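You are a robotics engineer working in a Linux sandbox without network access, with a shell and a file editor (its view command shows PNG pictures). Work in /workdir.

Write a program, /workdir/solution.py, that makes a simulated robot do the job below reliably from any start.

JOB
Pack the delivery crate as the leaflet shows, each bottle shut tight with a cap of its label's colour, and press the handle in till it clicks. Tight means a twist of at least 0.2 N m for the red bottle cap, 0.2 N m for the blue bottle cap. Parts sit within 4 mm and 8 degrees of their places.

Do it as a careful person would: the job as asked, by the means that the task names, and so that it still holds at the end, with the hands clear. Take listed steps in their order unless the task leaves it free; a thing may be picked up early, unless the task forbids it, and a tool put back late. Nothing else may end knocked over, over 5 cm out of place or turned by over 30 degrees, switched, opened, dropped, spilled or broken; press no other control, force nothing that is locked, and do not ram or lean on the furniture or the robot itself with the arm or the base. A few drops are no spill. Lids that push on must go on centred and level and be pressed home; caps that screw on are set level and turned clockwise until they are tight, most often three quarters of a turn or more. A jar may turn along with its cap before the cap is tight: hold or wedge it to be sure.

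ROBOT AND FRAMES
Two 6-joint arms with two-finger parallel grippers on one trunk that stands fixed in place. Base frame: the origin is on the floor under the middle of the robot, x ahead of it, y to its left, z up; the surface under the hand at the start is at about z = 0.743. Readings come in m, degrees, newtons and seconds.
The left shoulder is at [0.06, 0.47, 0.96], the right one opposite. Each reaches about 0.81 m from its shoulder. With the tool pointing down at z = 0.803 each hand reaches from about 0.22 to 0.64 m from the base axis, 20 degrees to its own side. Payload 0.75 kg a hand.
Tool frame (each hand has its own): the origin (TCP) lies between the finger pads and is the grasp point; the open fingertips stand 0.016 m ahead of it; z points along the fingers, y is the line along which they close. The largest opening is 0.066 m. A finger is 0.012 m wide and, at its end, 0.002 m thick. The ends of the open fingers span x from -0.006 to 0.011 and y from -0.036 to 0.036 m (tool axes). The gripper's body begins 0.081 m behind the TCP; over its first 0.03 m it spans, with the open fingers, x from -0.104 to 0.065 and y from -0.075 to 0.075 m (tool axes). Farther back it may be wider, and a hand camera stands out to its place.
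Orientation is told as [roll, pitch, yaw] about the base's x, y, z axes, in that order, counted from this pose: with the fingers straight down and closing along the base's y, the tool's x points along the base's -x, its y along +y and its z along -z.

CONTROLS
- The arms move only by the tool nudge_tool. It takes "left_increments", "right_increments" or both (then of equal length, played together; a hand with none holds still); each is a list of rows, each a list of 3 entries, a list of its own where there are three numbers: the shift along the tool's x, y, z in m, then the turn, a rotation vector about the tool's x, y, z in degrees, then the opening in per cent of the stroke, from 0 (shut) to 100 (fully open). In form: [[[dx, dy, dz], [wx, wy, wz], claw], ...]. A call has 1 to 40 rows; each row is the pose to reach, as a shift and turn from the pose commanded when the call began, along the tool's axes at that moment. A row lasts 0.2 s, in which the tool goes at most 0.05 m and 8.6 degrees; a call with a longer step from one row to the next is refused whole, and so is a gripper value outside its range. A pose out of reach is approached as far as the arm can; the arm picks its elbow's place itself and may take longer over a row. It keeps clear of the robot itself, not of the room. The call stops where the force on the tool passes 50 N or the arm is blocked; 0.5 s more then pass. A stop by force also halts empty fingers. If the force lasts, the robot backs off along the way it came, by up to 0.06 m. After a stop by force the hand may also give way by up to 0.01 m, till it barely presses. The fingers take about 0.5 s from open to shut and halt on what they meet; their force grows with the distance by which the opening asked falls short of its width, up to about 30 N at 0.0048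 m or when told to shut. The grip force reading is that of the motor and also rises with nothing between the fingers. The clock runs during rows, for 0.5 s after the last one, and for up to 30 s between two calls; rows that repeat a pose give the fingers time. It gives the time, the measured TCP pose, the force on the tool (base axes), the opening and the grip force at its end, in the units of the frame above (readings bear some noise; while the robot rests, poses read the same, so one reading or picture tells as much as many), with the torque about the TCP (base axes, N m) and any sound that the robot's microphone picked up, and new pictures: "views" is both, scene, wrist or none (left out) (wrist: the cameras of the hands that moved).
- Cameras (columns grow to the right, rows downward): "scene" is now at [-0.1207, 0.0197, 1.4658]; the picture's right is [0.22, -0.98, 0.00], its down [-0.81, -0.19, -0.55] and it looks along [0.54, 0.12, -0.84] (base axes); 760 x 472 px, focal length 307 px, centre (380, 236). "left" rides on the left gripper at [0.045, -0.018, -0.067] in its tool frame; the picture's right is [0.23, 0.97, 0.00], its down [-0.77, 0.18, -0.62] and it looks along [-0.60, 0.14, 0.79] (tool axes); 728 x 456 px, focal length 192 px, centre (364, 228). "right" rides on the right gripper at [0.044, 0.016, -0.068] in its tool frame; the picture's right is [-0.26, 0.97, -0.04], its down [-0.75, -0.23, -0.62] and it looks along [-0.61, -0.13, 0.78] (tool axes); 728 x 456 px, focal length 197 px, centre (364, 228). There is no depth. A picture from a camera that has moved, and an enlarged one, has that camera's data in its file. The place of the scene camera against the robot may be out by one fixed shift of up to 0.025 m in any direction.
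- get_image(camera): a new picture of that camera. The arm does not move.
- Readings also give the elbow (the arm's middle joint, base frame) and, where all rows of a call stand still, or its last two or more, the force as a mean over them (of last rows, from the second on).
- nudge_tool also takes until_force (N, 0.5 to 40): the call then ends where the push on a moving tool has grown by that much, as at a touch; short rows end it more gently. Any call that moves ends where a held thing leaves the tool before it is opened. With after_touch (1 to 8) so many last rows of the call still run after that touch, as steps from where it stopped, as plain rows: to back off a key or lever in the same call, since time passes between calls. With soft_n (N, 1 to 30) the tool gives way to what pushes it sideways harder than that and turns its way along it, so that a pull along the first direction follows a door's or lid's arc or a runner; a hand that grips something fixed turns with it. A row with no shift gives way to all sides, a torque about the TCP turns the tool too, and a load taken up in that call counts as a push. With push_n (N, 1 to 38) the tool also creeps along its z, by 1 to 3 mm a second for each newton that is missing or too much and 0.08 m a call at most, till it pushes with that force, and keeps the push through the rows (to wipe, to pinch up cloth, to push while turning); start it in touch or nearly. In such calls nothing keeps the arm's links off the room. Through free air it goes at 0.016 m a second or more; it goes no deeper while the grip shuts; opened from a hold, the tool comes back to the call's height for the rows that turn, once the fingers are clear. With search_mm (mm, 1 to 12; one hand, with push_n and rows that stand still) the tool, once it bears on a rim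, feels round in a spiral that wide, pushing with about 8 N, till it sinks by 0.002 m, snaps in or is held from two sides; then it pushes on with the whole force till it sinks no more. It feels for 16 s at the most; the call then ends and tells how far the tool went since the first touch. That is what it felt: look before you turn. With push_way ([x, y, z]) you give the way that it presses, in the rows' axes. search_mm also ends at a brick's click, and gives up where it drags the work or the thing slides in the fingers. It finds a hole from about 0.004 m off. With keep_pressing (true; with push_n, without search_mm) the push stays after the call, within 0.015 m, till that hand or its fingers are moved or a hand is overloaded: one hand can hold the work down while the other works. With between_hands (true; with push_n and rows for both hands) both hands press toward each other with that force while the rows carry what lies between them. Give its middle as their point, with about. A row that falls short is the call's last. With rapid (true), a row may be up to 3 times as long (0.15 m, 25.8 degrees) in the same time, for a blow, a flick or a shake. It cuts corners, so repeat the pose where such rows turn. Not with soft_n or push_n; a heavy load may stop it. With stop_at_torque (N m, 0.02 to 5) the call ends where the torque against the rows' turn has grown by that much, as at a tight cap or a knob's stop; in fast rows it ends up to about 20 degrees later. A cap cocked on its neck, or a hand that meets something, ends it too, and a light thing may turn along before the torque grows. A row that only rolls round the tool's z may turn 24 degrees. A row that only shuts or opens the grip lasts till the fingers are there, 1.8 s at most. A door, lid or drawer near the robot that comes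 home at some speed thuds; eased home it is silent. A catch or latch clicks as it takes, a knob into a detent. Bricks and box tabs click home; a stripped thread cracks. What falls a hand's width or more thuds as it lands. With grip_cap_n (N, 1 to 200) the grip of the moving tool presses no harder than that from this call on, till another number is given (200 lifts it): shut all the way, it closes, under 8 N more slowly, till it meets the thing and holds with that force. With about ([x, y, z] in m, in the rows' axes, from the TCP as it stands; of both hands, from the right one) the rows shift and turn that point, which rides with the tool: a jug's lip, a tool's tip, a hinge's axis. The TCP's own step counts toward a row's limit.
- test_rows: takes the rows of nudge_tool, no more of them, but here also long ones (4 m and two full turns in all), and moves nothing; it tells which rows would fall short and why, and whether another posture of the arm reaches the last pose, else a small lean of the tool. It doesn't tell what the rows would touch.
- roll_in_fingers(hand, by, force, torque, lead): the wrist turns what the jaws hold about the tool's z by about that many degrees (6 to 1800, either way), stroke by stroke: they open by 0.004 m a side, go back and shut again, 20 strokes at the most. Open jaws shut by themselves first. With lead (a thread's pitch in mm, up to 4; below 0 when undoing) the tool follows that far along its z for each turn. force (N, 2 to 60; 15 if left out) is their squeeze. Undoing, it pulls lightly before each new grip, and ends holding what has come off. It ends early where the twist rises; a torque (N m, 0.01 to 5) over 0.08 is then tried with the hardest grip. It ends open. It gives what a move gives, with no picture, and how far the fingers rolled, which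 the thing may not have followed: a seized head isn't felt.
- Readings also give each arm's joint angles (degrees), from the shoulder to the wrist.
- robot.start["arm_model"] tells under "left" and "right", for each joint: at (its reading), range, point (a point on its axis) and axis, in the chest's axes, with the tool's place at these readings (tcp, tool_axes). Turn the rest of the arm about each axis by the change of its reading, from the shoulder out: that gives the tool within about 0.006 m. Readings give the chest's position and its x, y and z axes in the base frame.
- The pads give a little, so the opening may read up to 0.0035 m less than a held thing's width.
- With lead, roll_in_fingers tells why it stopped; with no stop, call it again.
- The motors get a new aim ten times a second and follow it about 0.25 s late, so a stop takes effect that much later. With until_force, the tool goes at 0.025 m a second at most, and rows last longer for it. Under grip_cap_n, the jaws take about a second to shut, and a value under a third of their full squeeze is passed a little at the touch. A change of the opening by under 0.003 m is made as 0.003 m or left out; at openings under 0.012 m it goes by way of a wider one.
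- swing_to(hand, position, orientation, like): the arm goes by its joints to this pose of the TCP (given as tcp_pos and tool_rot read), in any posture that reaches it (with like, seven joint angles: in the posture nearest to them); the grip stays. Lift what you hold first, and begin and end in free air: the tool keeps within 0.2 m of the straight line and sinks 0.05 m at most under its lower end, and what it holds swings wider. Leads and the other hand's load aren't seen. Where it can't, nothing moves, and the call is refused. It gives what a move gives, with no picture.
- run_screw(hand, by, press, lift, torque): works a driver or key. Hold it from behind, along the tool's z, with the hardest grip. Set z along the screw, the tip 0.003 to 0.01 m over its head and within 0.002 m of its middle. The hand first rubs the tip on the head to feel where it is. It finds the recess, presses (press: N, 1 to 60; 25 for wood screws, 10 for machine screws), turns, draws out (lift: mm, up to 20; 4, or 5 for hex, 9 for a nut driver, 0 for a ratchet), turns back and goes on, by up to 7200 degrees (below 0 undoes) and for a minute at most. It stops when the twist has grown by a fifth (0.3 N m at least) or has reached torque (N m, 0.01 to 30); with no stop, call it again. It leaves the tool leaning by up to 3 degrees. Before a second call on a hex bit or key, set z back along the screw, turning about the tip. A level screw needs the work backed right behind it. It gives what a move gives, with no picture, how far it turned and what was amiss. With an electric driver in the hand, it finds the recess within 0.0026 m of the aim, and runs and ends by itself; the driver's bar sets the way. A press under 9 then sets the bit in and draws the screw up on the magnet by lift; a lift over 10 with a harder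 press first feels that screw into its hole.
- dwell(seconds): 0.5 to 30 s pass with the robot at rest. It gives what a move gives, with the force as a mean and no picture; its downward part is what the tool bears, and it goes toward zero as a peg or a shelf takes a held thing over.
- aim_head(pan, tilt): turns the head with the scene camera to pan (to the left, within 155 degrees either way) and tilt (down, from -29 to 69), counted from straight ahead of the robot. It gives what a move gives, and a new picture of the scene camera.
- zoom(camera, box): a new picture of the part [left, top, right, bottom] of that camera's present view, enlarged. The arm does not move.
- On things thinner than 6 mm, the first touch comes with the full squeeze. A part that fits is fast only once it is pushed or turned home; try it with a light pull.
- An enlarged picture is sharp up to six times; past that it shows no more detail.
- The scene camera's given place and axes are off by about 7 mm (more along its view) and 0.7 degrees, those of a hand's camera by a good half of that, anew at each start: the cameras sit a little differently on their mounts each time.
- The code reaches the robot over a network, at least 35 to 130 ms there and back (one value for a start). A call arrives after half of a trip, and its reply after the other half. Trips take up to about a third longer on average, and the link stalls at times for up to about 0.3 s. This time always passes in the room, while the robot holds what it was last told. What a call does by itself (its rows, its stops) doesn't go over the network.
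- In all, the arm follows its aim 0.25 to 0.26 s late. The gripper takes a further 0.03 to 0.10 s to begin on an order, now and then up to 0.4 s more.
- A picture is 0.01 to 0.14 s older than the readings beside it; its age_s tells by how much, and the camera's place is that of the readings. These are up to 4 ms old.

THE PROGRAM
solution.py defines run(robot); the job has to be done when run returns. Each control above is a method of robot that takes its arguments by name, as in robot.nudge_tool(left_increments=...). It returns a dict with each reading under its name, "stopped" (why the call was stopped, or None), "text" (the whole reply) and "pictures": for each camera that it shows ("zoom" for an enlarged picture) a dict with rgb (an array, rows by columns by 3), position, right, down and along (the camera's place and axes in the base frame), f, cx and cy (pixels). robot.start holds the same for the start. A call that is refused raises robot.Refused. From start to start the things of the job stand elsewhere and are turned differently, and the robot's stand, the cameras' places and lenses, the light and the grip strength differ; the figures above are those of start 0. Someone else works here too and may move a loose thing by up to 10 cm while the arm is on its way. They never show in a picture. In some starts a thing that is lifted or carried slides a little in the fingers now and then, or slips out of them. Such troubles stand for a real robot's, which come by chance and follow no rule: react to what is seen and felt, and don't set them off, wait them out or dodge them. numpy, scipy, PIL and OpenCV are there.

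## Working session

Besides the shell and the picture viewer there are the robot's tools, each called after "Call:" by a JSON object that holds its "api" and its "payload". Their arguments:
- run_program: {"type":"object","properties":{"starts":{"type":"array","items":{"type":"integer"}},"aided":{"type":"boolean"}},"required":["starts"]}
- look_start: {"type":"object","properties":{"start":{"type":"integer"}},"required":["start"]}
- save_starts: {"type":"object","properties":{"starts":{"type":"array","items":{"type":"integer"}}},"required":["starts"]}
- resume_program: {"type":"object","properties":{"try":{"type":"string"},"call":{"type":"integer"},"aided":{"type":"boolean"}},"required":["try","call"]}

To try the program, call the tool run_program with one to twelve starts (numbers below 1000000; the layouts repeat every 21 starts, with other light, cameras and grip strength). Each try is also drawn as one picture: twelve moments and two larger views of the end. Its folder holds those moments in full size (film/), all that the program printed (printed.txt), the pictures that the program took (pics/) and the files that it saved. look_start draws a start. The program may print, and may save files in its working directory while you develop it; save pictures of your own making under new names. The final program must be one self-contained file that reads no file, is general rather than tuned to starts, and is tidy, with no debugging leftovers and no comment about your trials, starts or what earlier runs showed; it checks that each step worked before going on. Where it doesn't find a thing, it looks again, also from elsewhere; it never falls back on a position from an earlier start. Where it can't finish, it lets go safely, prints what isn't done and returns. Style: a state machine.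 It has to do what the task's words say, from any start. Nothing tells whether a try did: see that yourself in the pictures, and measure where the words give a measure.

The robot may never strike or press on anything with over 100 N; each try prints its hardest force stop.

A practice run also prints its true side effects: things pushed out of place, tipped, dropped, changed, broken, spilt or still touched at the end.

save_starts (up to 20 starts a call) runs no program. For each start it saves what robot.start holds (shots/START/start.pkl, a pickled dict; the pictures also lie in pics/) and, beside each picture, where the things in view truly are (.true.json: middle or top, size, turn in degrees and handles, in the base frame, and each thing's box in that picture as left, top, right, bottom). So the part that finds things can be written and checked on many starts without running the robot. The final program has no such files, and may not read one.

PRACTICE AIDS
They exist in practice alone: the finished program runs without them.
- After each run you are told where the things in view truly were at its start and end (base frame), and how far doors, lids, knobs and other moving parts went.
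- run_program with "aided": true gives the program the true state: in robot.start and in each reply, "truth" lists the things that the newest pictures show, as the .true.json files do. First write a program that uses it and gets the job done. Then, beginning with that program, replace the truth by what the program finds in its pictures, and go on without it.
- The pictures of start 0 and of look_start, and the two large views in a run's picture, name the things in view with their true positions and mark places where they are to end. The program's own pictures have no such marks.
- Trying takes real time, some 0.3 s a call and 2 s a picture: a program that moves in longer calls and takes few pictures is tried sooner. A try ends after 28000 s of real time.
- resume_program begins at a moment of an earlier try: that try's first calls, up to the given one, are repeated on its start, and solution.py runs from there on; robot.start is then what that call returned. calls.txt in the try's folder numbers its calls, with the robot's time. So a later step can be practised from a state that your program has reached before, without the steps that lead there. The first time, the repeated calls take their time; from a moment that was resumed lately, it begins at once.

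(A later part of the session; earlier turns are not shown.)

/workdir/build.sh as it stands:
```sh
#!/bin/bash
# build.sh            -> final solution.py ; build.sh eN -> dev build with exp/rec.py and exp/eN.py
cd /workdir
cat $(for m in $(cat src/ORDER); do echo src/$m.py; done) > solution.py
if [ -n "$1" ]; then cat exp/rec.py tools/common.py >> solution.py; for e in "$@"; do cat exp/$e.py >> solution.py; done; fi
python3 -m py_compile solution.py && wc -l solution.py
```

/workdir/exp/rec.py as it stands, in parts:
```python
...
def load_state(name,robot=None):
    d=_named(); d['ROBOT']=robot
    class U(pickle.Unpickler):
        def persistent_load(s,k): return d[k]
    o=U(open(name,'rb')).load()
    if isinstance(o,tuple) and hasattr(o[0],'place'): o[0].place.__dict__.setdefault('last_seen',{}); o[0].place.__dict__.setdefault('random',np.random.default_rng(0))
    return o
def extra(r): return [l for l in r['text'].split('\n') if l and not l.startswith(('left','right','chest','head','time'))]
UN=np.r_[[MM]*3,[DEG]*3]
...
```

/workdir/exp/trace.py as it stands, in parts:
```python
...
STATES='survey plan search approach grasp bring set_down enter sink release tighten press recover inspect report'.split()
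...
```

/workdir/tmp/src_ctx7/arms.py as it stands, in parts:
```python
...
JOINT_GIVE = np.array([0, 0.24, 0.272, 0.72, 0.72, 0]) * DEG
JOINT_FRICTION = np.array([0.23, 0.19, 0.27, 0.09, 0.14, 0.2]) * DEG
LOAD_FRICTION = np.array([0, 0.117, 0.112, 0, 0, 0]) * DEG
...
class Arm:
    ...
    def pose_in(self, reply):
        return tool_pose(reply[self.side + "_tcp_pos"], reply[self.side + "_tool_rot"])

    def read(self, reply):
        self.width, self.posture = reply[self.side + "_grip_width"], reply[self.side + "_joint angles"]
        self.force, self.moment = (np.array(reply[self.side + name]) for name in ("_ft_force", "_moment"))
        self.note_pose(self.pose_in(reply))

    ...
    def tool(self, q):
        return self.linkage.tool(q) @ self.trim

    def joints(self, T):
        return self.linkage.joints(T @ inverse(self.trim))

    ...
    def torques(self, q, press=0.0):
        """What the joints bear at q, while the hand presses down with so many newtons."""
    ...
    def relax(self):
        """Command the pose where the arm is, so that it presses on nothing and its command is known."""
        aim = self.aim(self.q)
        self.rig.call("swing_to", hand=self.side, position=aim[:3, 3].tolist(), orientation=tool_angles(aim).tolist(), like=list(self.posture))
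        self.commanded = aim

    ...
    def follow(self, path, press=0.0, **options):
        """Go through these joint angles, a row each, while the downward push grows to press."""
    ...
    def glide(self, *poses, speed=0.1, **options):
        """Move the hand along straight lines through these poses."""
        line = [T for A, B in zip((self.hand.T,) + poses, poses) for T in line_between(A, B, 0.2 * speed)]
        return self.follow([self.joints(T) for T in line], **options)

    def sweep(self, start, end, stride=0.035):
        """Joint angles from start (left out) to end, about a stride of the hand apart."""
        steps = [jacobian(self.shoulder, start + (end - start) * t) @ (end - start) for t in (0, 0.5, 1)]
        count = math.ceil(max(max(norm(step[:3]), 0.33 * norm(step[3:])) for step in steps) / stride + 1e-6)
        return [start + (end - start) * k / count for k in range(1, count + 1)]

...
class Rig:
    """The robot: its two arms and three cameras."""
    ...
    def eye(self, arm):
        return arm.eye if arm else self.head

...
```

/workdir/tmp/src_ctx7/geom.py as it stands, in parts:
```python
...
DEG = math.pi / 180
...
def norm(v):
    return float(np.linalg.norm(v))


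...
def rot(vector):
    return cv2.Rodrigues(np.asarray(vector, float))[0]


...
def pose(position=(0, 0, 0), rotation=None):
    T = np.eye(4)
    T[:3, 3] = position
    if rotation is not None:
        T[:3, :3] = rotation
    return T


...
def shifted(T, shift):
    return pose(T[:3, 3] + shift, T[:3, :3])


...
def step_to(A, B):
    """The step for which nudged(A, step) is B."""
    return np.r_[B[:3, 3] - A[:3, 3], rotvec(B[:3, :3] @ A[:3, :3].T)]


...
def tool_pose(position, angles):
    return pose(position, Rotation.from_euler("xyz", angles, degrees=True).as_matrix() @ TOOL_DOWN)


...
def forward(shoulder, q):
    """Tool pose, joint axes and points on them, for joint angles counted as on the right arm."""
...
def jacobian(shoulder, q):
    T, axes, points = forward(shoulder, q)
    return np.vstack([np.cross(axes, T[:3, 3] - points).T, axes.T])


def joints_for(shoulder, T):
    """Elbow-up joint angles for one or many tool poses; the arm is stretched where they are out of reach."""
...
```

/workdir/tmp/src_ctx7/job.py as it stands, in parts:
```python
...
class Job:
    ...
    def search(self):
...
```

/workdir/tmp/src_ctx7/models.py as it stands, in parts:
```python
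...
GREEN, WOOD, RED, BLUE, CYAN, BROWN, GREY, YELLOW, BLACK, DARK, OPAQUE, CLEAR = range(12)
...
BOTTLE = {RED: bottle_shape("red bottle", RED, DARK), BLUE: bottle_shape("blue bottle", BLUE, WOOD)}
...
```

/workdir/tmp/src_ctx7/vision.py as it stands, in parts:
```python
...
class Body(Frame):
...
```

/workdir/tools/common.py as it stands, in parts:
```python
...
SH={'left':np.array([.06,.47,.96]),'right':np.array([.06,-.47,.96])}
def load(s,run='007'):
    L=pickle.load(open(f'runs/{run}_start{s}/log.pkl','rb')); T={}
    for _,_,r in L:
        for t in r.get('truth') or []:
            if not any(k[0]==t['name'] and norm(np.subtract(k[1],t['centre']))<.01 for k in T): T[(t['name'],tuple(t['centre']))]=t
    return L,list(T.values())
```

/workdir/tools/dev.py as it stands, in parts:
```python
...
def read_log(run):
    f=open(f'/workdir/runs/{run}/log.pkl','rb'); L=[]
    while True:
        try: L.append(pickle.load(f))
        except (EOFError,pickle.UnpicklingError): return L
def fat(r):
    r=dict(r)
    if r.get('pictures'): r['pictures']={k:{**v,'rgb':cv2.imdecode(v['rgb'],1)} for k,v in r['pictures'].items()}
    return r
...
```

View /workdir/runs/034_start13/film.png

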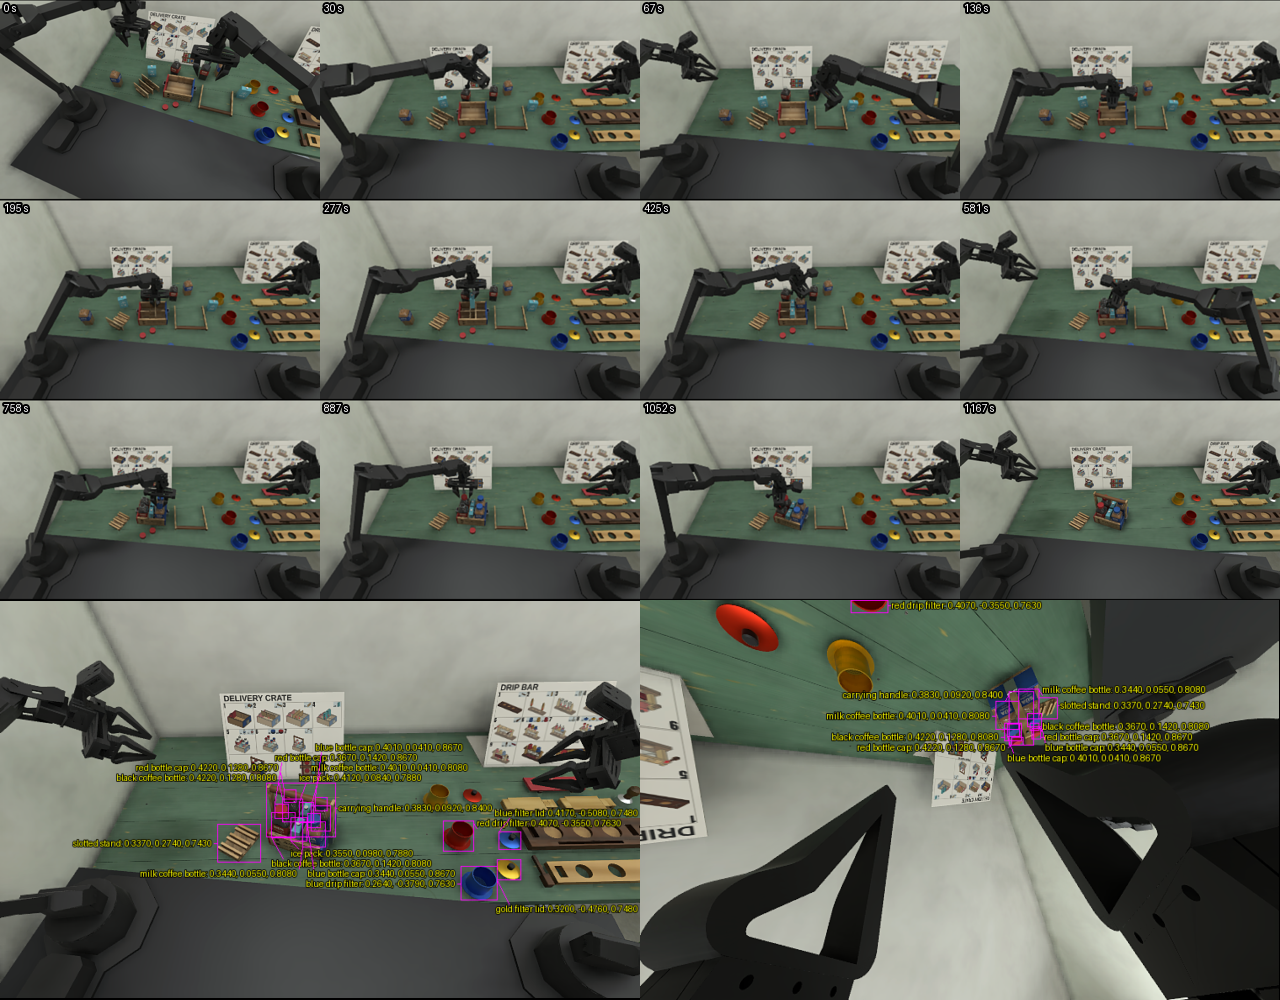

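```bash
cd /workdir && cat tools/t43.py; cd tools; export OMP_NUM_THREADS=1; python3 t43.py 034_start13 034_start14 034_start20 2>&1 | cut -c1-420
```

```text
# per cap: tilt, mid-thread twist readings range, true angle (cap on bottle) against readings at the end
from dev import *
import glob
for run in sorted((os.path.basename(d) for p in sys.argv[1:] for d in glob.glob(f'../runs/{p}*'))):
    lines=[l.split() for l in open(f'../runs/{run}/trace.txt')]; L=None
    st=[(int(l[0]),l[1],i) for i,l in enumerate(lines) if l[1].lower() in STATES]
    for (n,name,i),(m,_,_) in zip(st,st[1:]):
        if name!='TIGHTEN' or lines[i+1][1]!='stroke': continue
        L=L or read_log(run); job,_=load_state(f'../runs/{run}/s{n}.pkl'); cap=job.seat.thing; side=lines[i+1][2]; a=getattr(job.rig,side); pos=cap.middle; ang=0; prev=None; D=[]; F=[]
        for k in range(n,m):
            c,arg,r=L[k+1]
            if c!='nudge_tool': continue
            T=r['truth']; C=min((x for x in T if 'cap' in x['name']),key=lambda x:norm(x['centre']-pos)); pos=np.array(C['centre']); B=min((x for x in T if 'coffee' in x['name']),key=lambda x:norm((x['centre']-pos)[:2]))
            y=B['yaw']-C['yaw']; ang+=wrap(y-prev,360) if prev is not None else 0; prev=y; a.read(r)
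            (D if a.width<.04 else F).append((ang,a.twist*100))
        D=np.array(D); mid=D[D[:,0]<D[-1,0]-60,1]
        if len(mid): print(run[-2:],'t%s'%lines[i+1][4],'mid %d..%d m%d'%(mid.min(),mid.max(),mid.mean()),' '.join('%d:%d'%tuple(d) for d in D[-7:]))
13 t0 mid 1..9 m5 360:7 372:7 384:3 396:7 407:12 418:16 424:70
13 t0 mid 3..8 m5 359:5 371:6 383:8 395:17 400:15 405:17 408:61
13 t0 mid 1..9 m4 348:1 359:5 371:6 383:8 393:15 405:14 407:40
13 t0 mid 0..8 m5 363:9 375:2 387:4 399:8 411:14 421:24 422:46
14 t0 mid -1..10 m5 432:7 444:3 456:4 466:10 478:14 486:22 487:52
14 t0 mid 0..9 m5 432:5 443:6 456:3 468:15 479:25 483:21 486:70
14 t0 mid -2..10 m5 441:7 453:5 465:11 477:23 482:25 487:43 486:48
14 t0 mid -2..11 m5 454:9 466:15 471:20 476:20 481:28 485:27 486:116
20 t25 mid 0..18 m10 381:11 392:9 402:13 414:22 418:29 423:33 424:58
20 t10 mid 0..11 m6 436:23 440:46 439:38 439:33 439:32 440:52 439:59
20 t10 mid 2..12 m6 420:15 432:31 437:33 440:35 440:31 440:52 441:60
20 t0 mid 0..11 m6 370:9 382:9 394:6 406:14 418:24 423:24 426:60
```

```bash
cd /workdir/tools && export OMP_NUM_THREADS=1 && python3 - <<'E'
exec(open('/workdir/tools/dev.py').read())
L=read_log('034_start13')
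for n,k,r in L[-4:]:
    print(n,k,[t['name'] for t in r.get('truth') or []])
print(L[-1][2]['truth'][6])
print([t for t in L[-1][2]['truth'] if 'handle' in t['name']])
E
tail -5 ../runs/034_start13/printed.txt | cut -c1-300
```

```text
get_image {'camera': 'left'} ['long divider', 'short divider', 'ice pack', 'short divider', 'ice pack', 'black coffee bottle', 'black coffee bottle', 'milk coffee bottle', 'milk coffee bottle', 'red bottle cap', 'red bottle cap', 'blue bottle cap', 'blue bottle cap', 'carrying handle', 'red drip filter', 'blue drip filter']
zoom {'camera': 'scene', 'box': [269, 208, 445, 318]} ['long divider', 'short divider', 'ice pack', 'short divider', 'ice pack', 'black coffee bottle', 'black coffee bottle', 'milk coffee bottle', 'milk coffee bottle', 'red bottle cap', 'red bottle cap', 'blue bottle cap', 'blue bottle cap', 'carrying handle', 'red drip filter', 'blue drip filter']
zoom {'camera': 'right', 'box': [330, 65, 518, 182]} ['long divider', 'short divider', 'ice pack', 'short divider', 'ice pack', 'black coffee bottle', 'black coffee bottle', 'milk coffee bottle', 'milk coffee bottle', 'red bottle cap', 'red bottle cap', 'blue bottle cap', 'blue bottle cap', 'carrying handle', 'red drip filter', 'blue drip filter']
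get_image {'camera': 'left'} ['long divider', 'short divider', 'ice pack', 'short divider', 'ice pack', 'black coffee bottle', 'black coffee bottle', 'milk coffee bottle', 'milk coffee bottle', 'red bottle cap', 'red bottle cap', 'blue bottle cap', 'blue bottle cap', 'carrying handle', 'red drip filter', 'blue drip filter']
{'name': 'black coffee bottle', 'centre': [0.422, 0.128, 0.808], 'size': [0.05, 0.05, 0.129], 'yaw': 166.0, 'tilt': 0, 'foot_top_z': [0.743, 0.872]}
[{'name': 'carrying handle', 'centre': [0.383, 0.092, 0.84], 'size': [0.18, 0.019, 0.163], 'yaw': 76.0, 'tilt': 0, 'foot_top_z': [0.758, 0.922]}]
the blue cap is tight at 0.58 N m
the red cap is tight at 0.36 N m
the red cap is tight at 0.42 N m
the handle has clicked in
the crate is packed
```

```bash
cd /workdir && cat tools/tr.sh; bash tools/tr.sh 034_start15 815 905 | cut -c1-150; echo; bash tools/tr.sh 034_start17 95 180 | cut -c1-150
```

```text
#!/bin/bash
# tr.sh run from to : trace lines
awk -v a=$2 -v b=$3 '{n=0; for(i=1;i<=NF&&$i~/^-?[0-9]+$/;i++)n=$i; if(n>=a&&n<=b)print}' /workdir/runs/$1/trace.txt | cut -c1-170
818 fit 0.99 ok off [0.3 0.7 -3.5 0 0 0.4]
819 PLAN
823 APPROACH right BC cost 1.9 open 66 tilt 20 20 (0, 0, 127)
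830 fit 0.99 ok 
830 GRASP
832 shut 34.0
837 fit 0.99 ERR [0 3 0] 
837 BRING
838 move off [-1.5 1.9 24.9 -0.1 -0.3 0.5] F [-1 -1 0] w 34.0
838 ENTER
842 fit 0.97 ok BC[0.4 -1.0 1.4 -0.2 -0.7 -0.4] off [-0.4 0.5 25.4 -0.4 -1.1 -0.1]
843 move off [-2.8 0.3 22.3 0 -0.1 0.2] F [6 5 0] w 34.0
844 move off [-2.6 0.1 15.7 0.1 0.1 0.2] F [6 5 0] w 34.0
845 move off [-4.7 3.2 11.5 0.9 0.7 0.2] F [0 1 11] w 34.0
849 fit 1.00 ok BC[0.4 -0.4 -0.1 -1.5 -0.3 0] off [-3.9 2.7 11.2 -0.6 0.4 0]
850 move off [-1.3 2.1 27.2 0.1 0.2 0] F [5 4 -1] w 34.0
850 ENTER
854 fit 0.98 ok off [-1.6 2.1 26.8 -0.4 -0.7 0.2]
855 move off [-2.1 1.5 22.1 0 0 0] F [5 5 0] w 34.0
856 move off [-2.6 1.0 16.4 0.1 0.1 0.1] F [4 4 -1] w 34.0
857 move off [-4.7 4.2 11.1 1.1 0.7 0.1] F [0 1 11] w 34.0
861 fit 0.99 ok BC[0.3 -0.6 -0.2 -2.0 -1.1 0] off [-4.0 3.9 11.1 -0.8 -0.4 0.1]
862 move off [-1.7 1.5 28.8 0.2 0.2 0.2] F [6 5 -1] w 34.0
862 ENTER
866 fit 0.99 ok off [-2.0 1.6 28.5 -0.2 -0.4 0.2]
867 move off [-2.0 0.7 22.1 0 0 0.2] F [4 4 0] w 34.0
868 move off [-2.7 0.2 18.4 0.2 0.3 0.1] F [0 2 1] w 34.0
869 move off [-4.7 3.8 11.4 1.1 0.7 0.2] F [-1 1 10] w 34.0
873 fit 0.95 ok BC[0.1 -0.4 -0.2 -1.4 -1.3 -0.1] off [-4.2 3.5 11.4 -0.4 -0.6 0.2]
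874 move off [-3.3 1.2 27.3 0.3 0 0.3] F [5 4 -1] w 34.0
874 ENTER
878 fit 1.00 ok off [-3.1 1.0 26.6 0.2 -0.2 0.4]
879 move off [-3.6 0.2 21.8 0.3 0.2 0.4] F [4 4 0] w 34.0
880 move off [-2.6 0.3 14.0 0.1 -0.1 0.3] F [-1 0 1] w 34.0
881 move off [-4.5 2.2 11.7 0.9 0.6 0.3] F [-2 -1 10] w 34.0
885 fit 0.97 ok off [-4.4 2.5 11.9 0.7 0.4 0]
886 move off [-2.9 0.1 27.3 0.1 0 0.2] F [4 4 0] w 34.0
886 ENTER
890 fit 0.96 ok off [-2.2 -0.2 26.5 -0.2 0 0.5]
891 move off [-2.4 2.0 26.6 0.5 0.3 0.2] F [4 3 0] w 34.0
892 move off [-2.0 1.2 14.3 0 0 0] F [0 -1 0] w 34.0
893 move off [-3.9 4.5 11.7 1.0 0.7 0.1] F [-1 -1 8] w 34.0
897 fit 0.98 ok off [-4.1 4.2 11.8 0.9 0.6 0]
898 move off [-1.9 0.7 28.7 0.2 0.2 0] F [4 3 -1] w 34.0
898 !! SETBACK the blue cap catches on the rim
898 RECOVER
899 shut 34.0
899 BRING
900 move off [0.1 -3.7 17.3 0.1 0 0.4] F [-1 1 2] w 34.0
900 SET_DOWN
904 fit 0.99 ERR [0 2 0] off [0.5 -2.0 17.4 -0.3 0.3 0.5]
905 move off [-2.7 -2.7 2.0 -0.3 0.2 0.4] F [-2 -3 2] w 34.0

96 fit 0.81 ok off [-0.7 0.4 0.1 0 0 0.1]
96 PLAN
101 APPROACH left SD cost 1.2 open 42 tilt 10 10 (17, 0, 10)
107 fit 0.97 ok 
107 GRASP
109 shut 4.4
114 fit 0.99 ok SD[0.2 -0.1 -1.2 -0.3 -0.4 0.2] 
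114 BRING
115 move off [-2.1 -1.2 65.5 0.3 0.1 -0.4] F [0 -1 2] w 4.4
115 ENTER
119 fit 0.97 ok SD[-0.2 0 1.3 0 0.2 0] off [-2.1 -0.7 67.2 0.4 0.4 -0.3]
120 move off [-2.9 0.3 65.1 0 2.2 0.1] F [-4 5 0] w 4.4
121 move off [-2.0 -0.7 58.9 0 2.3 -0.2] F [-3 5 0] w 4.4
122 move off [-1.6 -0.3 50.9 -0.3 0.2 -0.1] F [1 -2 6] w 4.4
126 fit 0.94 ok SD[-1.2 0 -0.4 0 1.9 0] off [-2.8 0.2 50.7 -0.3 2.1 0]
127 move off [0 0.6 67.9 -0.2 0.1 0] F [4 -6 -2] w 4.4
127 ENTER
131 fit 0.97 ok off [0.1 1.0 67.7 -0.1 0 0]
132 move off [-2.7 0.4 65.6 0.2 2.3 0] F [-4 6 0] w 4.4
133 move off [-1.7 0.6 58.3 0.1 2.4 -0.1] F [-1 -1 2] w 4.4
134 move off [1.5 -0.5 51.3 -0.4 -0.6 -0.3] F [3 -2 5] w 4.4
138 fit 0.94 ok C[0.2 2.0 -0.6] off [-0.1 -0.1 50.5 -0.5 -0.7 0.3]
139 move off [-0.2 0.1 68.4 0 -0.1 0.1] F [-4 5 0] w 4.4
139 ENTER
143 fit 0.98 ok off [0.3 0.6 68.1 0.1 0 0.3]
144 move off [-2.3 -0.6 64.9 -0.1 2.3 -0.2] F [-3 4 1] w 4.4
145 move off [-2.2 0.4 57.4 -0.1 2.4 0.1] F [0 1 0] w 4.4
146 move off [1.8 -0.4 49.4 -0.3 -0.4 0] F [2 -4 1] w 4.4
150 fit 0.94 ok C[0.1 1.0 -0.2] off [0.6 -0.1 50.0 -0.3 -0.4 0.2]
151 move off [-2.0 -1.2 65.5 0 0.5 0] F [-3 4 0] w 4.4
151 ENTER
155 fit 0.97 ok SD[-1.0 0 -1.3 0 2.3 0] off [-2.7 -0.8 64.5 0 2.6 0]
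156 move off [-2.2 -0.9 64.7 0.1 2.6 -0.1] F [3 -5 -2] w 4.4
157 move off [-2.2 0 58.0 -0.1 2.3 0] F [1 -1 2] w 4.4
158 move off [-0.8 0 51.2 -0.4 0 0.1] F [0 0 7] w 4.4
162 fit 0.93 ok SD[-1.5 0 -0.8 0 2.4 0] off [-2.9 0.6 50.3 -0.4 2.3 0.1]
163 move off [-0.4 0.3 68.7 -0.2 0.2 -0.3] F [4 -6 -1] w 4.4
163 ENTER
167 fit 0.96 ok off [-0.3 1.0 68.4 -0.1 0.3 -0.1]
168 move off [-1.7 -0.2 64.4 0.1 2.4 -0.1] F [-2 3 0] w 4.4
169 move off [-2.3 0.2 57.3 0 2.4 0.1] F [1 -1 1] w 4.4
170 move off [2.1 -0.3 50.8 -0.3 -0.4 -0.1] F [1 -1 0] w 4.4
174 fit 0.96 ok C[0.1 1.1 -0.3] off [0.8 -0.1 51.0 -0.3 -0.4 0.3]
175 move off [-0.2 -0.7 68.8 0 0 0] F [0 0 -1] w 4.4
175 !! SETBACK the short divider catches on the rim
175 RECOVER
176 shut 4.4
176 BRING
177 move off [-0.5 1.9 15.4 0 0.1 -0.1] F [1 0 2] w 4.4
177 SET_DOWN
```

```bash
cd /workdir/tools && export OMP_NUM_THREADS=1 && cat > t60.py <<'E'
# enter/sink tries per shape, and lateral errors of the two free moves in enter
import glob,sys,re,collections,numpy as np
N=collections.defaultdict(list); S=collections.defaultdict(list); E=collections.defaultdict(list)
for p in sys.argv[1:]:
  for d in sorted(glob.glob(f'../runs/{p}*')):
    L=[l.strip() for l in open(d+'/trace.txt')]; sh=None; n=s=0
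    for i,l in enumerate(L):
        w=l.split()
        if w[1]=='APPROACH': sh=w[3]; n=s=0
        if w[1]=='ENTER':
            n+=1; m=[re.search(r'move off \[(.*?)\]',x) for x in L[i+2:i+4]]
            if all(m): E[sh[-1]].append([list(map(float,x.group(1).split()))[:2] for x in m])
        if w[1]=='SINK': s+=1
        if w[1] in('RELEASE','RECOVER') and n: k=sh if sh[-1]=='D' else sh[-1]; N[k].append(n*(1 if w[1]=='RELEASE' else -1)); S[k].append(s); n=0
for k in N: print(k,'enter',sorted(collections.Counter(N[k]).items()),'sink',sorted(collections.Counter(S[k]).items()))
for k in 'CBPH':
    e=np.array(E[k]); print(k,len(e),'rms',np.sqrt((e**2).sum(2).mean(0)).round(2),'slope %.2f'%((e[:,0]*e[:,1]).sum()/(e[:,0]**2).sum()))
E
python3 t60.py 026 030 034
```

```text
LD enter [(1, 15), (2, 5)] sink [(1, 20)]
SD enter [(-5, 1), (1, 32), (2, 6), (3, 2)] sink [(0, 1), (1, 39), (2, 1)]
P enter [(1, 39)] sink [(1, 39)]
B enter [(-5, 1), (1, 73)] sink [(0, 1), (1, 72), (2, 1)]
C enter [(-5, 1), (1, 67), (2, 1), (4, 1), (5, 1)] sink [(0, 1), (1, 70)]
H enter [(1, 15), (2, 1)] sink [(1, 16)]
C 83 rms [1.62 1.6 ] slope 0.78
B 78 rms [2.61 2.57] slope 0.81
P 39 rms [1.88 2.  ] slope 0.53
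H 17 rms [2.03 1.93] slope 0.70
```

```bash
cd /workdir/tools && export OMP_NUM_THREADS=1 && cat > t61.py <<'E'
# joint-level command/measurement data of free moves
from dev import *
import glob
rows=[]
for run in sorted((os.path.basename(d) for p in sys.argv[1:] for d in glob.glob(f'../runs/{p}*'))):
    lines=[l.split() for l in open(f'../runs/{run}/trace.txt')]
    st=[(int(l[0]),l[1],l[3] if l[1]=='APPROACH' else None) for l in lines if l[1].lower() in STATES]
    L=read_log(run); job,_=load_state(f'../runs/{run}/s{st[1][0]}.pkl'); cmd={}; k=0; sh=None; cnt=0; prev=L[0][2]
    for n,(c,arg,r) in enumerate(L[1:]):
        while k<len(st) and st[k][0]<=n: state=st[k][1]; sh=st[k][2] or sh; k+=1; cnt=0
        if 'refused' in r: continue
        if c=='swing_to': cmd[arg['hand']]=tool_pose(arg['position'],arg['orientation'])
        if c=='nudge_tool':
            side='left' if 'left_increments' in arg else 'right'; a=getattr(job.rig,side); R=arg[side+'_increments']
            P=[cmd[side]]+[cmd[side]@pose(x[0],rot(np.array(x[1])*DEG)) for x in R]; cmd[side]=P[-1]; cnt+=1
            Q=joints_for(a.shoulder,np.array(P)); q=joints_for(a.shoulder,a.pose_in(r)); q0=joints_for(a.shoulder,a.pose_in(prev))
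            if not r['stopped'] and (state in('BRING','APPROACH') or state=='ENTER' and cnt<3 or state=='GRASP' and cnt==1):
                a.load=Body(BOTTLE[RED],np.eye(4),None,job.place.crate.scale) if sh[-1]=='B' and state in('BRING','ENTER') else None
                rows.append(dict(run=run,n=n+1,side=side,state=state,cnt=cnt,sh=sh,Q=Q,q=q,q0=q0,tau=a.torques(q)))
        if 'left_tcp_pos' in r: prev=r
pickle.dump(rows,open('../tmp/joints.pkl','wb')); print(len(rows))
E
python3 t61.py 030 034 && cat > t62.py <<'E'
from dev import *
R=pickle.load(open('../tmp/joints.pkl','rb'))
for name,sel in (('all',lambda r:1),('enter',lambda r:r['state']=='ENTER'),('grasp',lambda r:r['state']=='GRASP'),('travel',lambda r:r['state'] in('BRING','APPROACH'))):
  print(name)
  for j in range(6):
    A=[];b=[];M=[]
    for r in R:
        if not sel(r) or r['sh']=='IP' and r['state'] in('ENTER','BRING'): continue
        d=np.diff(r['Q'][:,j]); s=np.sign(d[-1]); run=0
        for x in d[::-1]:
            if x*s<=0: break
            run+=abs(x)
        if run>(1.5*DEG if r['state']!='ENTER' else 0) and (r['state']!='ENTER' or (r['q'][j]-r['q0'][j])*s>.15*DEG):
            t=r['tau'][j]; A.append([1,t,s,s*abs(t)]); b.append((r['Q'][-1,j]-r['q'][j])/DEG); M.append((-JOINT_GIVE[j]*t+s*(JOINT_FRICTION[j]+LOAD_FRICTION[j]*abs(t)))/DEG)
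    A,b,M=map(np.array,(A,b,M)); x=np.linalg.solve(A.T@A+1e-2*np.eye(4),A.T@b)
    print(' ',j,len(b),x.round(3),'rms %.2f'%(b-A@x).std(),'| now rms %.2f'%np.sqrt(((b-M)**2).mean()),'short by %.2f'%((b-M)*A[:,2]).mean(),'bias %.2f'%(b-M).mean())
for r in R:
    if r['run']=='034_start15' and 837<r['n']<893: print(r['n'],'cmd-q',((r['Q'][-1]-r['q'])/DEG),'dcmd',(r['Q'][-1]-r['Q'][0])/DEG,'dq',(r['q']-r['q0'])/DEG)
print(r['tau'])
E
python3 t62.py | sed -E 's/ +/ /g'
```

```text
1491
all
 0 307 [-0.03 0. 0.29 0. ] rms 0.18 | now rms 0.19 short by 0.06 bias -0.03
 1 636 [ 0.07 -0.28 0.2 0.13] rms 0.23 | now rms 0.26 short by -0.01 bias -0.09
 2 676 [-0.15 -0.2 0.48 0.02] rms 0.47 | now rms 0.47 short by 0.00 bias -0.00
 3 412 [-0.03 -1.15 0.12 0.48] rms 0.25 | now rms 0.29 short by 0.11 bias -0.06
 4 716 [ 0.04 -0.74 0.21 -0.02] rms 0.33 | now rms 0.34 short by 0.04 bias -0.01
 5 424 [0.02 0.04 0.32 0.19] rms 0.29 | now rms 0.32 short by 0.12 bias 0.04
enter
 0 147 [-0.01 0. 0.28 0. ] rms 0.11 | now rms 0.12 short by 0.05 bias -0.01
 1 319 [ 0.17 -0.3 0.2 0.13] rms 0.25 | now rms 0.29 short by -0.01 bias -0.12
 2 413 [-0.32 -0.15 0.78 -0.07] rms 0.50 | now rms 0.51 short by 0.05 bias 0.00
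 3 276 [-0.03 -1.32 0.11 0.41] rms 0.23 | now rms 0.29 short by 0.10 bias -0.07
 4 417 [ 0.04 -0.69 0.24 0.01] rms 0.36 | now rms 0.37 short by 0.07 bias -0.02
 5 296 [ 0.03 -0.05 0.3 0.12] rms 0.28 | now rms 0.30 short by 0.11 bias 0.06
grasp
 0 113 [-0.04 0. 0.31 0. ] rms 0.25 | now rms 0.27 short by 0.08 bias -0.05
 1 259 [ 0.07 -0.23 0.14 0.1 ] rms 0.19 | now rms 0.19 short by -0.03 bias -0.03
 2 204 [ 0.15 -0.37 0.27 0.07] rms 0.38 | now rms 0.38 short by -0.05 bias -0.02
 3 81 [-0.02 -0.9 0.14 0.53] rms 0.28 | now rms 0.31 short by 0.12 bias -0.03
 4 246 [-0.01 -0.65 0.12 0.06] rms 0.28 | now rms 0.28 short by -0.01 bias 0.00
 5 72 [ 0.01 -0. 0.29 -0. ] rms 0.32 | now rms 0.34 short by 0.09 bias 0.02
travel
 0 47 [-0.02 0. 0.26 0. ] rms 0.13 | now rms 0.14 short by 0.03 bias -0.02
 1 58 [-0.08 -0.25 0.15 0.13] rms 0.27 | now rms 0.30 short by 0.04 bias -0.13
 2 59 [-0.07 -0.23 0.67 -0.11] rms 0.47 | now rms 0.53 short by -0.17 bias 0.03
 3 55 [-0.01 -0.76 0.22 -0.01] rms 0.26 | now rms 0.29 short by 0.13 bias -0.01
 4 53 [-0.03 -0.54 0.18 -0.1 ] rms 0.31 | now rms 0.32 short by 0.01 bias -0.00
 5 56 [-0.01 0.06 0.42 0.03] rms 0.27 | now rms 0.35 short by 0.22 bias -0.02
838 cmd-q [-0.34 -0.97 0.51 -0.12 -0.46 0.41] dcmd [ -9.11 2.41 -29.95 -26.52 13.8 90.17] dq [ -8.73 1.22 -30.34 -26.09 14.24 89.84]
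843 cmd-q [-0.47 -2.71 1.15 0.21 -1.09 -0.27] dcmd [-0.2 -2.11 2.14 1.05 -2.62 -1.09] dq [-0.07 -0.37 1.5 0.72 -1.99 -0.42]
844 cmd-q [-0.39 -2.41 0.61 -0.01 -0.64 0.05] dcmd [ 0. 0.28 0.83 -0.01 -1.11 0.23] dq [-0.08 -0.03 1.37 0.2 -1.57 -0.09]
855 cmd-q [-0.34 -2.78 1.25 0.17 -1.07 0.05] dcmd [-0.59 -0.49 2.24 0.55 -2.5 -0.02] dq [-0.02 -0.37 1.79 0.23 -2.05 0.21]
856 cmd-q [-0.36 -2.48 0.92 0.02 -0.83 -0.16] dcmd [-0. 0.32 0.76 -0.02 -1.09 -0.37] dq [ 0.02 0.03 1.09 0.13 -1.33 -0.16]
867 cmd-q [-0.35 -2.47 0.75 0.11 -0.82 0.26] dcmd [-0.36 -0.19 1.72 0.48 -2.11 -0.16] dq [-0.03 -0.02 1.37 0.18 -1.67 -0.06]
868 cmd-q [-0.4 -1.23 0.55 -0.09 -0.71 0.14] dcmd [-0. 1.2 0.69 -0.11 -1.07 0.04] dq [ 0.05 -0.04 0.9 0.08 -1.17 0.16]
879 cmd-q [-0.46 -2.31 0.32 -0.05 -0.17 0.4 ] dcmd [-0.03 0.21 0.74 0.04 -1.06 0.46] dq [-0.01 0.04 0.91 0.26 -1.17 -0.02]
880 cmd-q [-0.47 -0.82 0.52 0.12 -0.54 0.17] dcmd [-0. 2.04 0.65 -0.2 -1.06 0.03] dq [ 0.01 0.55 0.45 -0.37 -0.68 0.26]
891 cmd-q [-0.31 -2.09 0.8 -0.1 -0.7 0.32] dcmd [ 0.04 0.32 0.53 -0.25 -1.14 0.63] dq [-0.01 0.01 0.15 -0.33 -0.85 0.34]
892 cmd-q [-0.33 -0.94 0.84 0.03 -0.84 0.09] dcmd [ 0. 2.05 0.65 0.07 -1.05 0.03] dq [ 0.02 0.9 0.61 -0.06 -0.92 0.26]
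[0. 5.06 2.37 0.09 0.16 0. ]
```

```bash
cd /workdir/tools && export OMP_NUM_THREADS=1 && cat > t63.py <<'E'
from dev import *
R=pickle.load(open('../tmp/joints.pkl','rb'))
G=collections.defaultdict(list)
for r in R:
    if r['sh']=='IP' and r['state'] in('ENTER','BRING'): continue
    Ji=np.linalg.inv(jacobian(SH[r['side']],r['q']))
    for j in range(6):
        d=np.diff(r['Q'][:,j]); s=np.sign(d[-1]); run=0
        for x in d[::-1]:
            if x*s<=0: break
            run+=abs(x)
        if run>(1.5*DEG if r['state']!='ENTER' else 0) and (r['state']!='ENTER' or (r['q'][j]-r['q0'][j])*s>.15*DEG):
            t=r['tau'][j]; G[r['run'],r['side'],r['n']//250].append((j,s,Ji[j]*UN/DEG,(r['Q'][-1,j]-r['q'][j]+JOINT_GIVE[j]*t-s*(JOINT_FRICTION[j]+LOAD_FRICTION[j]*abs(t)))/DEG))
out=collections.defaultdict(str); a=[];c=[]
for k,v in sorted(G.items()):
    if len(v)<25: continue
    A=np.array([x[2] for x in v]); b=np.array([x[3] for x in v]); x=np.linalg.solve(A.T@A+np.diag([.01]*3+[.3]*3),A.T@b); a+=list(b); c+=list(b-A@x)
    out[k[:2]]+=' %d:%s'%(k[2],np.array2string(x[:3],precision=1).replace('  ',' '))
for k in out:
    if k[0].startswith('034'): print(k[0][-2:],k[1][0],out[k])
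print(np.std(a),np.std(c))
L=read_log('034_start15'); C=collections.Counter()
for n,(c,k,r) in enumerate(L):
    if c in('swing_to',): print(n,c,k['hand'])
    if c=='nudge_tool':
        e=[l for l in extra(r) if not l.startswith(('truth','true','heard'))]
        for l in e:
            key=re.sub(r'[-0-9.]+','#',l)[:70]; C[key]+=1
            if C[key]<3: print(n,l[:250])
print(C)
E
python3 t63.py | sed -E 's/ +/ /g' | cut -c1-900
```

```text
13 l 0:[ 0. -0.7 0.8] 1:[0.1 0.3 0.5] 2:[0.9 0.8 0.3]
13 r 3:[-1.1 0.3 1.8]
14 l 0:[-0.5 -0.4 0.3] 1:[ 1.1 0.7 -0.1] 3:[-0.9 0.8 0.7]
14 r 1:[0.6 0.1 1. ]
15 l 0:[0.6 0.3 0.4] 2:[-0.5 -0.8 1.5]
15 r 1:[-0. -3. -0.5] 3:[-1. -1.8 -0.2] 4:[-0.1 -2.4 -1. ]
16 l 0:[-0. 0.2 -0.2] 1:[0.8 0.1 1.1]
17 l 0:[-0. -0.4 -0.3] 1:[-0.5 -0.3 0.7] 3:[-0.9 0.1 -0.6] 4:[-0.5 -0.8 1.2]
17 r 2:[ 0.6 -0.1 1.3]
18 l 0:[0.3 0. 0.5] 1:[0.6 0.3 2.1] 3:[-0.6 -0.2 0.3]
19 l 0:[-0.2 -0.3 0.3] 1:[1.4 0.9 0.9] 3:[ 0.3 -0.2 0.5]
20 l 0:[-1.1 -1.2 0.2] 1:[ 0.6 -0.1 1.6]
20 r 1:[ 0.4 -0.9 -0.4]
0.33756563862385247 0.24034888674424076
1 swing_to left
3 swing_to right
332 stopped in row 3 (left hand): the held thing left the tool; the commanded pose is now the measured one
333 swing_to left
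Counter({'stopped in row # (left hand): the held thing left the tool; the comman': 1})
```

```bash
cd /workdir && cat > exp/e21.py <<'E'
def run(robot):
    rig=Rig(robot); a=rig.right
    def cycle():
        E=[]; T=a.tool(a.home)
        for d in ((1,1,1),(-1,-1,-1),(1,-1,-1),(-1,1,1)):
            a.glide(shifted(T,.03*np.array(d)),T,speed=.06); E.append(step_to(T,a.hand.T)/UN)
        print(np.mean(E,0).round(1))
    a.follow(a.sweep(a.q,a.home)); cycle(); cycle()
    for k in range(3): a.relax(); cycle()
E
./build.sh e21
```

```text
2293 solution.py
```

Call:
{"api": "run_program", "payload": {"starts": [15], "aided": true}}

```text
start 15: the program ran to its end; ended at 58 s after 25 calls; force stops 0; side effects: none; picture: runs/035_start15/film.png
truly, at the start (base frame, m): long divider middle [0.41, 0.238, 0.761], turned 88.0 degrees; short divider middle [0.371, 0.239, 0.761], turned 88.0 degrees; ice pack middle [0.539, -0.348, 0.778], turned -9.0 degrees; short divider middle [0.35, 0.234, 0.761], turned 87.0 degrees; ice pack middle [0.627, 0.14, 0.778], turned -99.0 degrees; black coffee bottle middle [0.667, -0.078, 0.799], turned 154.0 degrees; black coffee bottle middle [0.541, 0.283, 0.799], turned -87.0 degrees; milk coffee bottle middle [0.544, -0.231, 0.799], turned 58.0 degrees; milk coffee bottle middle [0.386, -0.125, 0.799], turned -148.0 degrees; red bottle cap middle [0.565, 0.165, 0.739], turned -8.0 degrees; red bottle cap middle [0.336, 0.112, 0.739], turned 114.0 degrees; blue bottle cap middle [0.379, 0.034, 0.739], turned -123.0 degrees; blue bottle cap middle [0.327, -0.026, 0.739], turned 20.0 degrees; carrying handle middle [0.363, -0.281, 0.74], turned -96.0 degrees; delivery crate middle [0.516, 0.005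, 0.763], turned -127.0 degrees; slotted stand middle [0.371, 0.239, 0.74], turned -92.0 degrees
truly, at the end (base frame, m): long divider middle [0.41, 0.238, 0.761], turned 88.0 degrees; short divider middle [0.371, 0.239, 0.761], turned 88.0 degrees; ice pack middle [0.539, -0.348, 0.778], turned -9.0 degrees; short divider middle [0.35, 0.234, 0.761], turned 87.0 degrees; ice pack middle [0.627, 0.14, 0.778], turned -99.0 degrees; black coffee bottle middle [0.667, -0.078, 0.799], turned 154.0 degrees; black coffee bottle middle [0.541, 0.283, 0.799], turned -87.0 degrees; milk coffee bottle middle [0.544, -0.231, 0.799], turned 58.0 degrees; milk coffee bottle middle [0.386, -0.125, 0.799], turned -148.0 degrees; red bottle cap middle [0.565, 0.165, 0.739], turned -8.0 degrees; red bottle cap middle [0.336, 0.112, 0.739], turned 114.0 degrees; blue bottle cap middle [0.379, 0.034, 0.739], turned -123.0 degrees; blue bottle cap middle [0.327, -0.026, 0.739], turned 20.0 degrees; carrying handle middle [0.363, -0.281, 0.74], turned -96.0 degrees; slotted stand middle [0.371, 0.239, 0.74], turned -92.0 degrees; blue drip filter middle [0.31, -0.445, 0.762], turned -96.0 degrees
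[ 0.5 -0.1 -0.7 -0.   0.1 -0. ]
[ 0.1 -0.5 -0.5 -0.1  0.   0.1]
[-0.2  0.2 -0.9 -0.1  0.   0.1]
[-0.1 -0.1 -0.1 -0.1  0.  -0.1]
[ 0.3 -0.4 -0.9 -0.1  0.2  0.1]
```

```bash
cd /workdir/tools && export OMP_NUM_THREADS=1 && cat > t64.py <<'E'
from dev import *
for run in sys.argv[1:]:
    L=read_log(run); rig=Rig(types.SimpleNamespace(start=fat(L[0][2])))
    for a in rig.arms:
        out=''; H=forward(a.shoulder,a.home)[0]; cmd=None
        for n,(c,k,r) in enumerate(L):
            if c=='swing_to' and k['hand']==a.side: cmd=tool_pose(k['position'],k['orientation']); out+=' SW%d'%n
            if c=='nudge_tool' and a.side+'_increments' in k:
                R=k[a.side+'_increments']; P=np.array([cmd@pose(x[0],rot(np.array(x[1])*DEG)) for x in R]); cmd=P[-1]; Q=joints_for(a.shoulder,P)/DEG
                if Q[:,2].min()<22 or Q[:,1].max()>69: out+=' LIM%d(%.0f,%.0f)'%(n,Q[:,1].max(),Q[:,2].min())
                d=step_to(H,a.pose_in(r))/UN
                if norm(d)<15 and len(R)>3: out+=' %d:%s'%(n,d[:3].round().astype(int))
        print(run,a.side,out)
E
python3 t64.py 034_start15 | sed -E 's/ +/ /g; s/\[ /[/g'; grep -n APPROACH ../runs/034_start15/trace.txt | cut -d: -f2- | cut -c1-60 | tr '\n' ';'
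```

```text
034_start15 left SW1 2:[0 1 0] 33:[-1 1 -2] 81:[0 -1 0] 248:[0 0 -1] SW333 337:[0 1 -1] 395:[-1 1 -1] 824:[0 1 -1] 1328:[0 1 -1]
034_start15 right SW3 4:[0 -1 -2] 52:[1 -1 0] 119:[0 0 -2] 281:[0 1 -1] 525:[1 4 -1] 1296:[0 3 1] 1344:[0 2 -1]
56 APPROACH left LD cost 3.9 open 30 tilt 10 24 air;70 APPROACH right LD cost 0 open 30 tilt 20 30 (0, 0, 10);118 APPROACH left SD cost 3.9 open 14 tilt 20 20 (-17, 0, 10;163 APPROACH left SD cost 1.7 open 42 tilt 20 20 (17, 0, 10);205 APPROACH left IP cost 1.9 open 49 tilt 30 30 (0, 30.8, 1;247 APPROACH right IP cost 3.1 open 49 tilt 0 0 table;280 APPROACH left IP cost 1.2 open 49 tilt 20 20 (0, -30.8, ;324 APPROACH left RB cost 1.6 open 54 tilt 40 40 (-48, 30.8,;352 APPROACH left RB cost 1.8 open 66 tilt 40 40 (-48, 30.8,;394 APPROACH right RB cost 2.7 open 66 tilt 50 50 (-48, -30.;440 APPROACH right BB cost 0.9 open 66 tilt 20 20 (48, 30.8,;482 APPROACH right BB cost 0.8 open 66 tilt 20 20 (48, -30.8;524 APPROACH left RC cost 2.7 open 66 tilt 30 30 (0, 0, 127);685 APPROACH left RC cost 2.0 open 66 tilt 20 20 (0, 0, 127);823 APPROACH right BC cost 1.9 open 66 tilt 20 20 (0, 0, 127;916 APPROACH right BC cost 1.9 open 66 tilt 20 20 (0, 0, 127;1075 APPROACH right BC cost 2.0 open 66 tilt 20 20 (0, 0, 12;1272 APPROACH right H cost 5.8 open 44 tilt 0 39 air;1285 APPROACH left H cost 0 open 43 tilt 35 31 (0, 0, 27.5);
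```

```bash
cd /workdir/tools && export OMP_NUM_THREADS=1 && python3 - <<'E' | sed -E 's/ +/ /g; s/\[ /[/g'
from dev import *
L=read_log('034_start15'); C=collections.Counter()
for n,(c,k,r) in enumerate(L):
    for l in r.get('text','').split('\n'):
        key=re.sub(r'[-0-9.]+','#',l)[:22]; C[key]+=1
print([k for k,v in C.items() if v<100])
rig=Rig(types.SimpleNamespace(start=fat(L[0][2]))); a=rig.right
for n,(c,k,r) in enumerate(L):
    if c=='swing_to' and k['hand']==a.side: cmd=tool_pose(k['position'],k['orientation'])
    if c=='nudge_tool' and a.side+'_increments' in k:
        R=k[a.side+'_increments']; P=np.array([cmd@pose(x[0],rot(np.array(x[1])*DEG)) for x in R]); cmd=P[-1]; Q=joints_for(a.shoulder,P)/DEG
        if 394<n<450: print(n,len(R),Q[-1].round(),'cmd-meas',(step_to(a.pose_in(r),cmd)/UN).round(1)[:3],r['right_ft_force'])
E
```

```text
['stopped in row # (left', 'heard: snap']
397 16 [27. 44. 65. 41. 26. -51.] cmd-meas [4.8 0.4 12.5] [-5.3, -2.6, 0.3]
402 7 [28. 56. 48. 35. 30. -43.] cmd-meas [1.6 1.7 13.8] [-5.2, -3.0, 0.8]
403 2 [28. 56. 48. 35. 30. -43.] cmd-meas [1.7 0.1 13.1] [-0.6, -0.8, 0.8]
404 6 [28. 52. 45. 32. 33. -39.] cmd-meas [5.2 3.3 52.5] [1.2, -0.3, -7.0]
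409 16 [28. 47. 28. 22. 53. -26.] cmd-meas [-5.8 -2.6 47.1] [6.0, 3.3, -5.1]
410 15 [51. 45. 54. -17. 31. 24.] cmd-meas [6.4 -1.5 17.6] [-0.3, 1.1, -2.3]
415 3 [52. 42. 57. -23. 28. 30.] cmd-meas [1.2 -0.3 43. ] [6.3, 7.0, -5.0]
416 2 [52. 42. 58. -24. 27. 31.] cmd-meas [1.3 0.1 37.8] [4.4, 6.1, -3.8]
417 7 [52. 45. 59. -26. 26. 33.] cmd-meas [1.7 0.4 16.4] [0.9, 0.6, -1.8]
422 3 [52. 47. 59. -27. 24. 35.] cmd-meas [3.9 -0.9 17.4] [0.2, 1.0, -1.7]
423 2 [52. 48. 60. -29. 23. 37.] cmd-meas [4.3 -0.8 17.3] [1.7, 1.2, -2.1]
424 2 [52. 49. 61. -32. 21. 39.] cmd-meas [3.7 -1. 12.5] [0.4, 0.3, 0.5]
425 3 [52. 48. 61. -32. 21. 40.] cmd-meas [2.8 -0.8 21.8] [2.4, 3.5, 0.2]
430 1 [52. 49. 60. -31. 21. 39.] cmd-meas [2.6 5. 22.4] [-4.7, -4.7, -2.6]
431 2 [52. 49. 60. -31. 21. 39.] cmd-meas [2.1 3.7 20.6] [-3.4, -3.7, -0.3]
432 5 [53. 37. 74. -37. 20. 46.] cmd-meas [-3.2 3.1 23.7] [3.9, 5.0, -1.1]
441 12 [22. 22. 87. 11. 50. -25.] cmd-meas [1. -4.6 15. ] [4.1, 2.5, -1.3]
446 7 [23. 30. 85. 12. 45. -27.] cmd-meas [4.3 3.6 8.8] [-3.8, -1.3, 0.1]
447 2 [23. 30. 85. 12. 45. -27.] cmd-meas [3.8 2.3 8.4] [-5.2, -2.0, 0.7]
448 3 [23. 26. 82. 11. 49. -25.] cmd-meas [6.5 2.9 32.2] [1.2, 0.0, -6.4]
```

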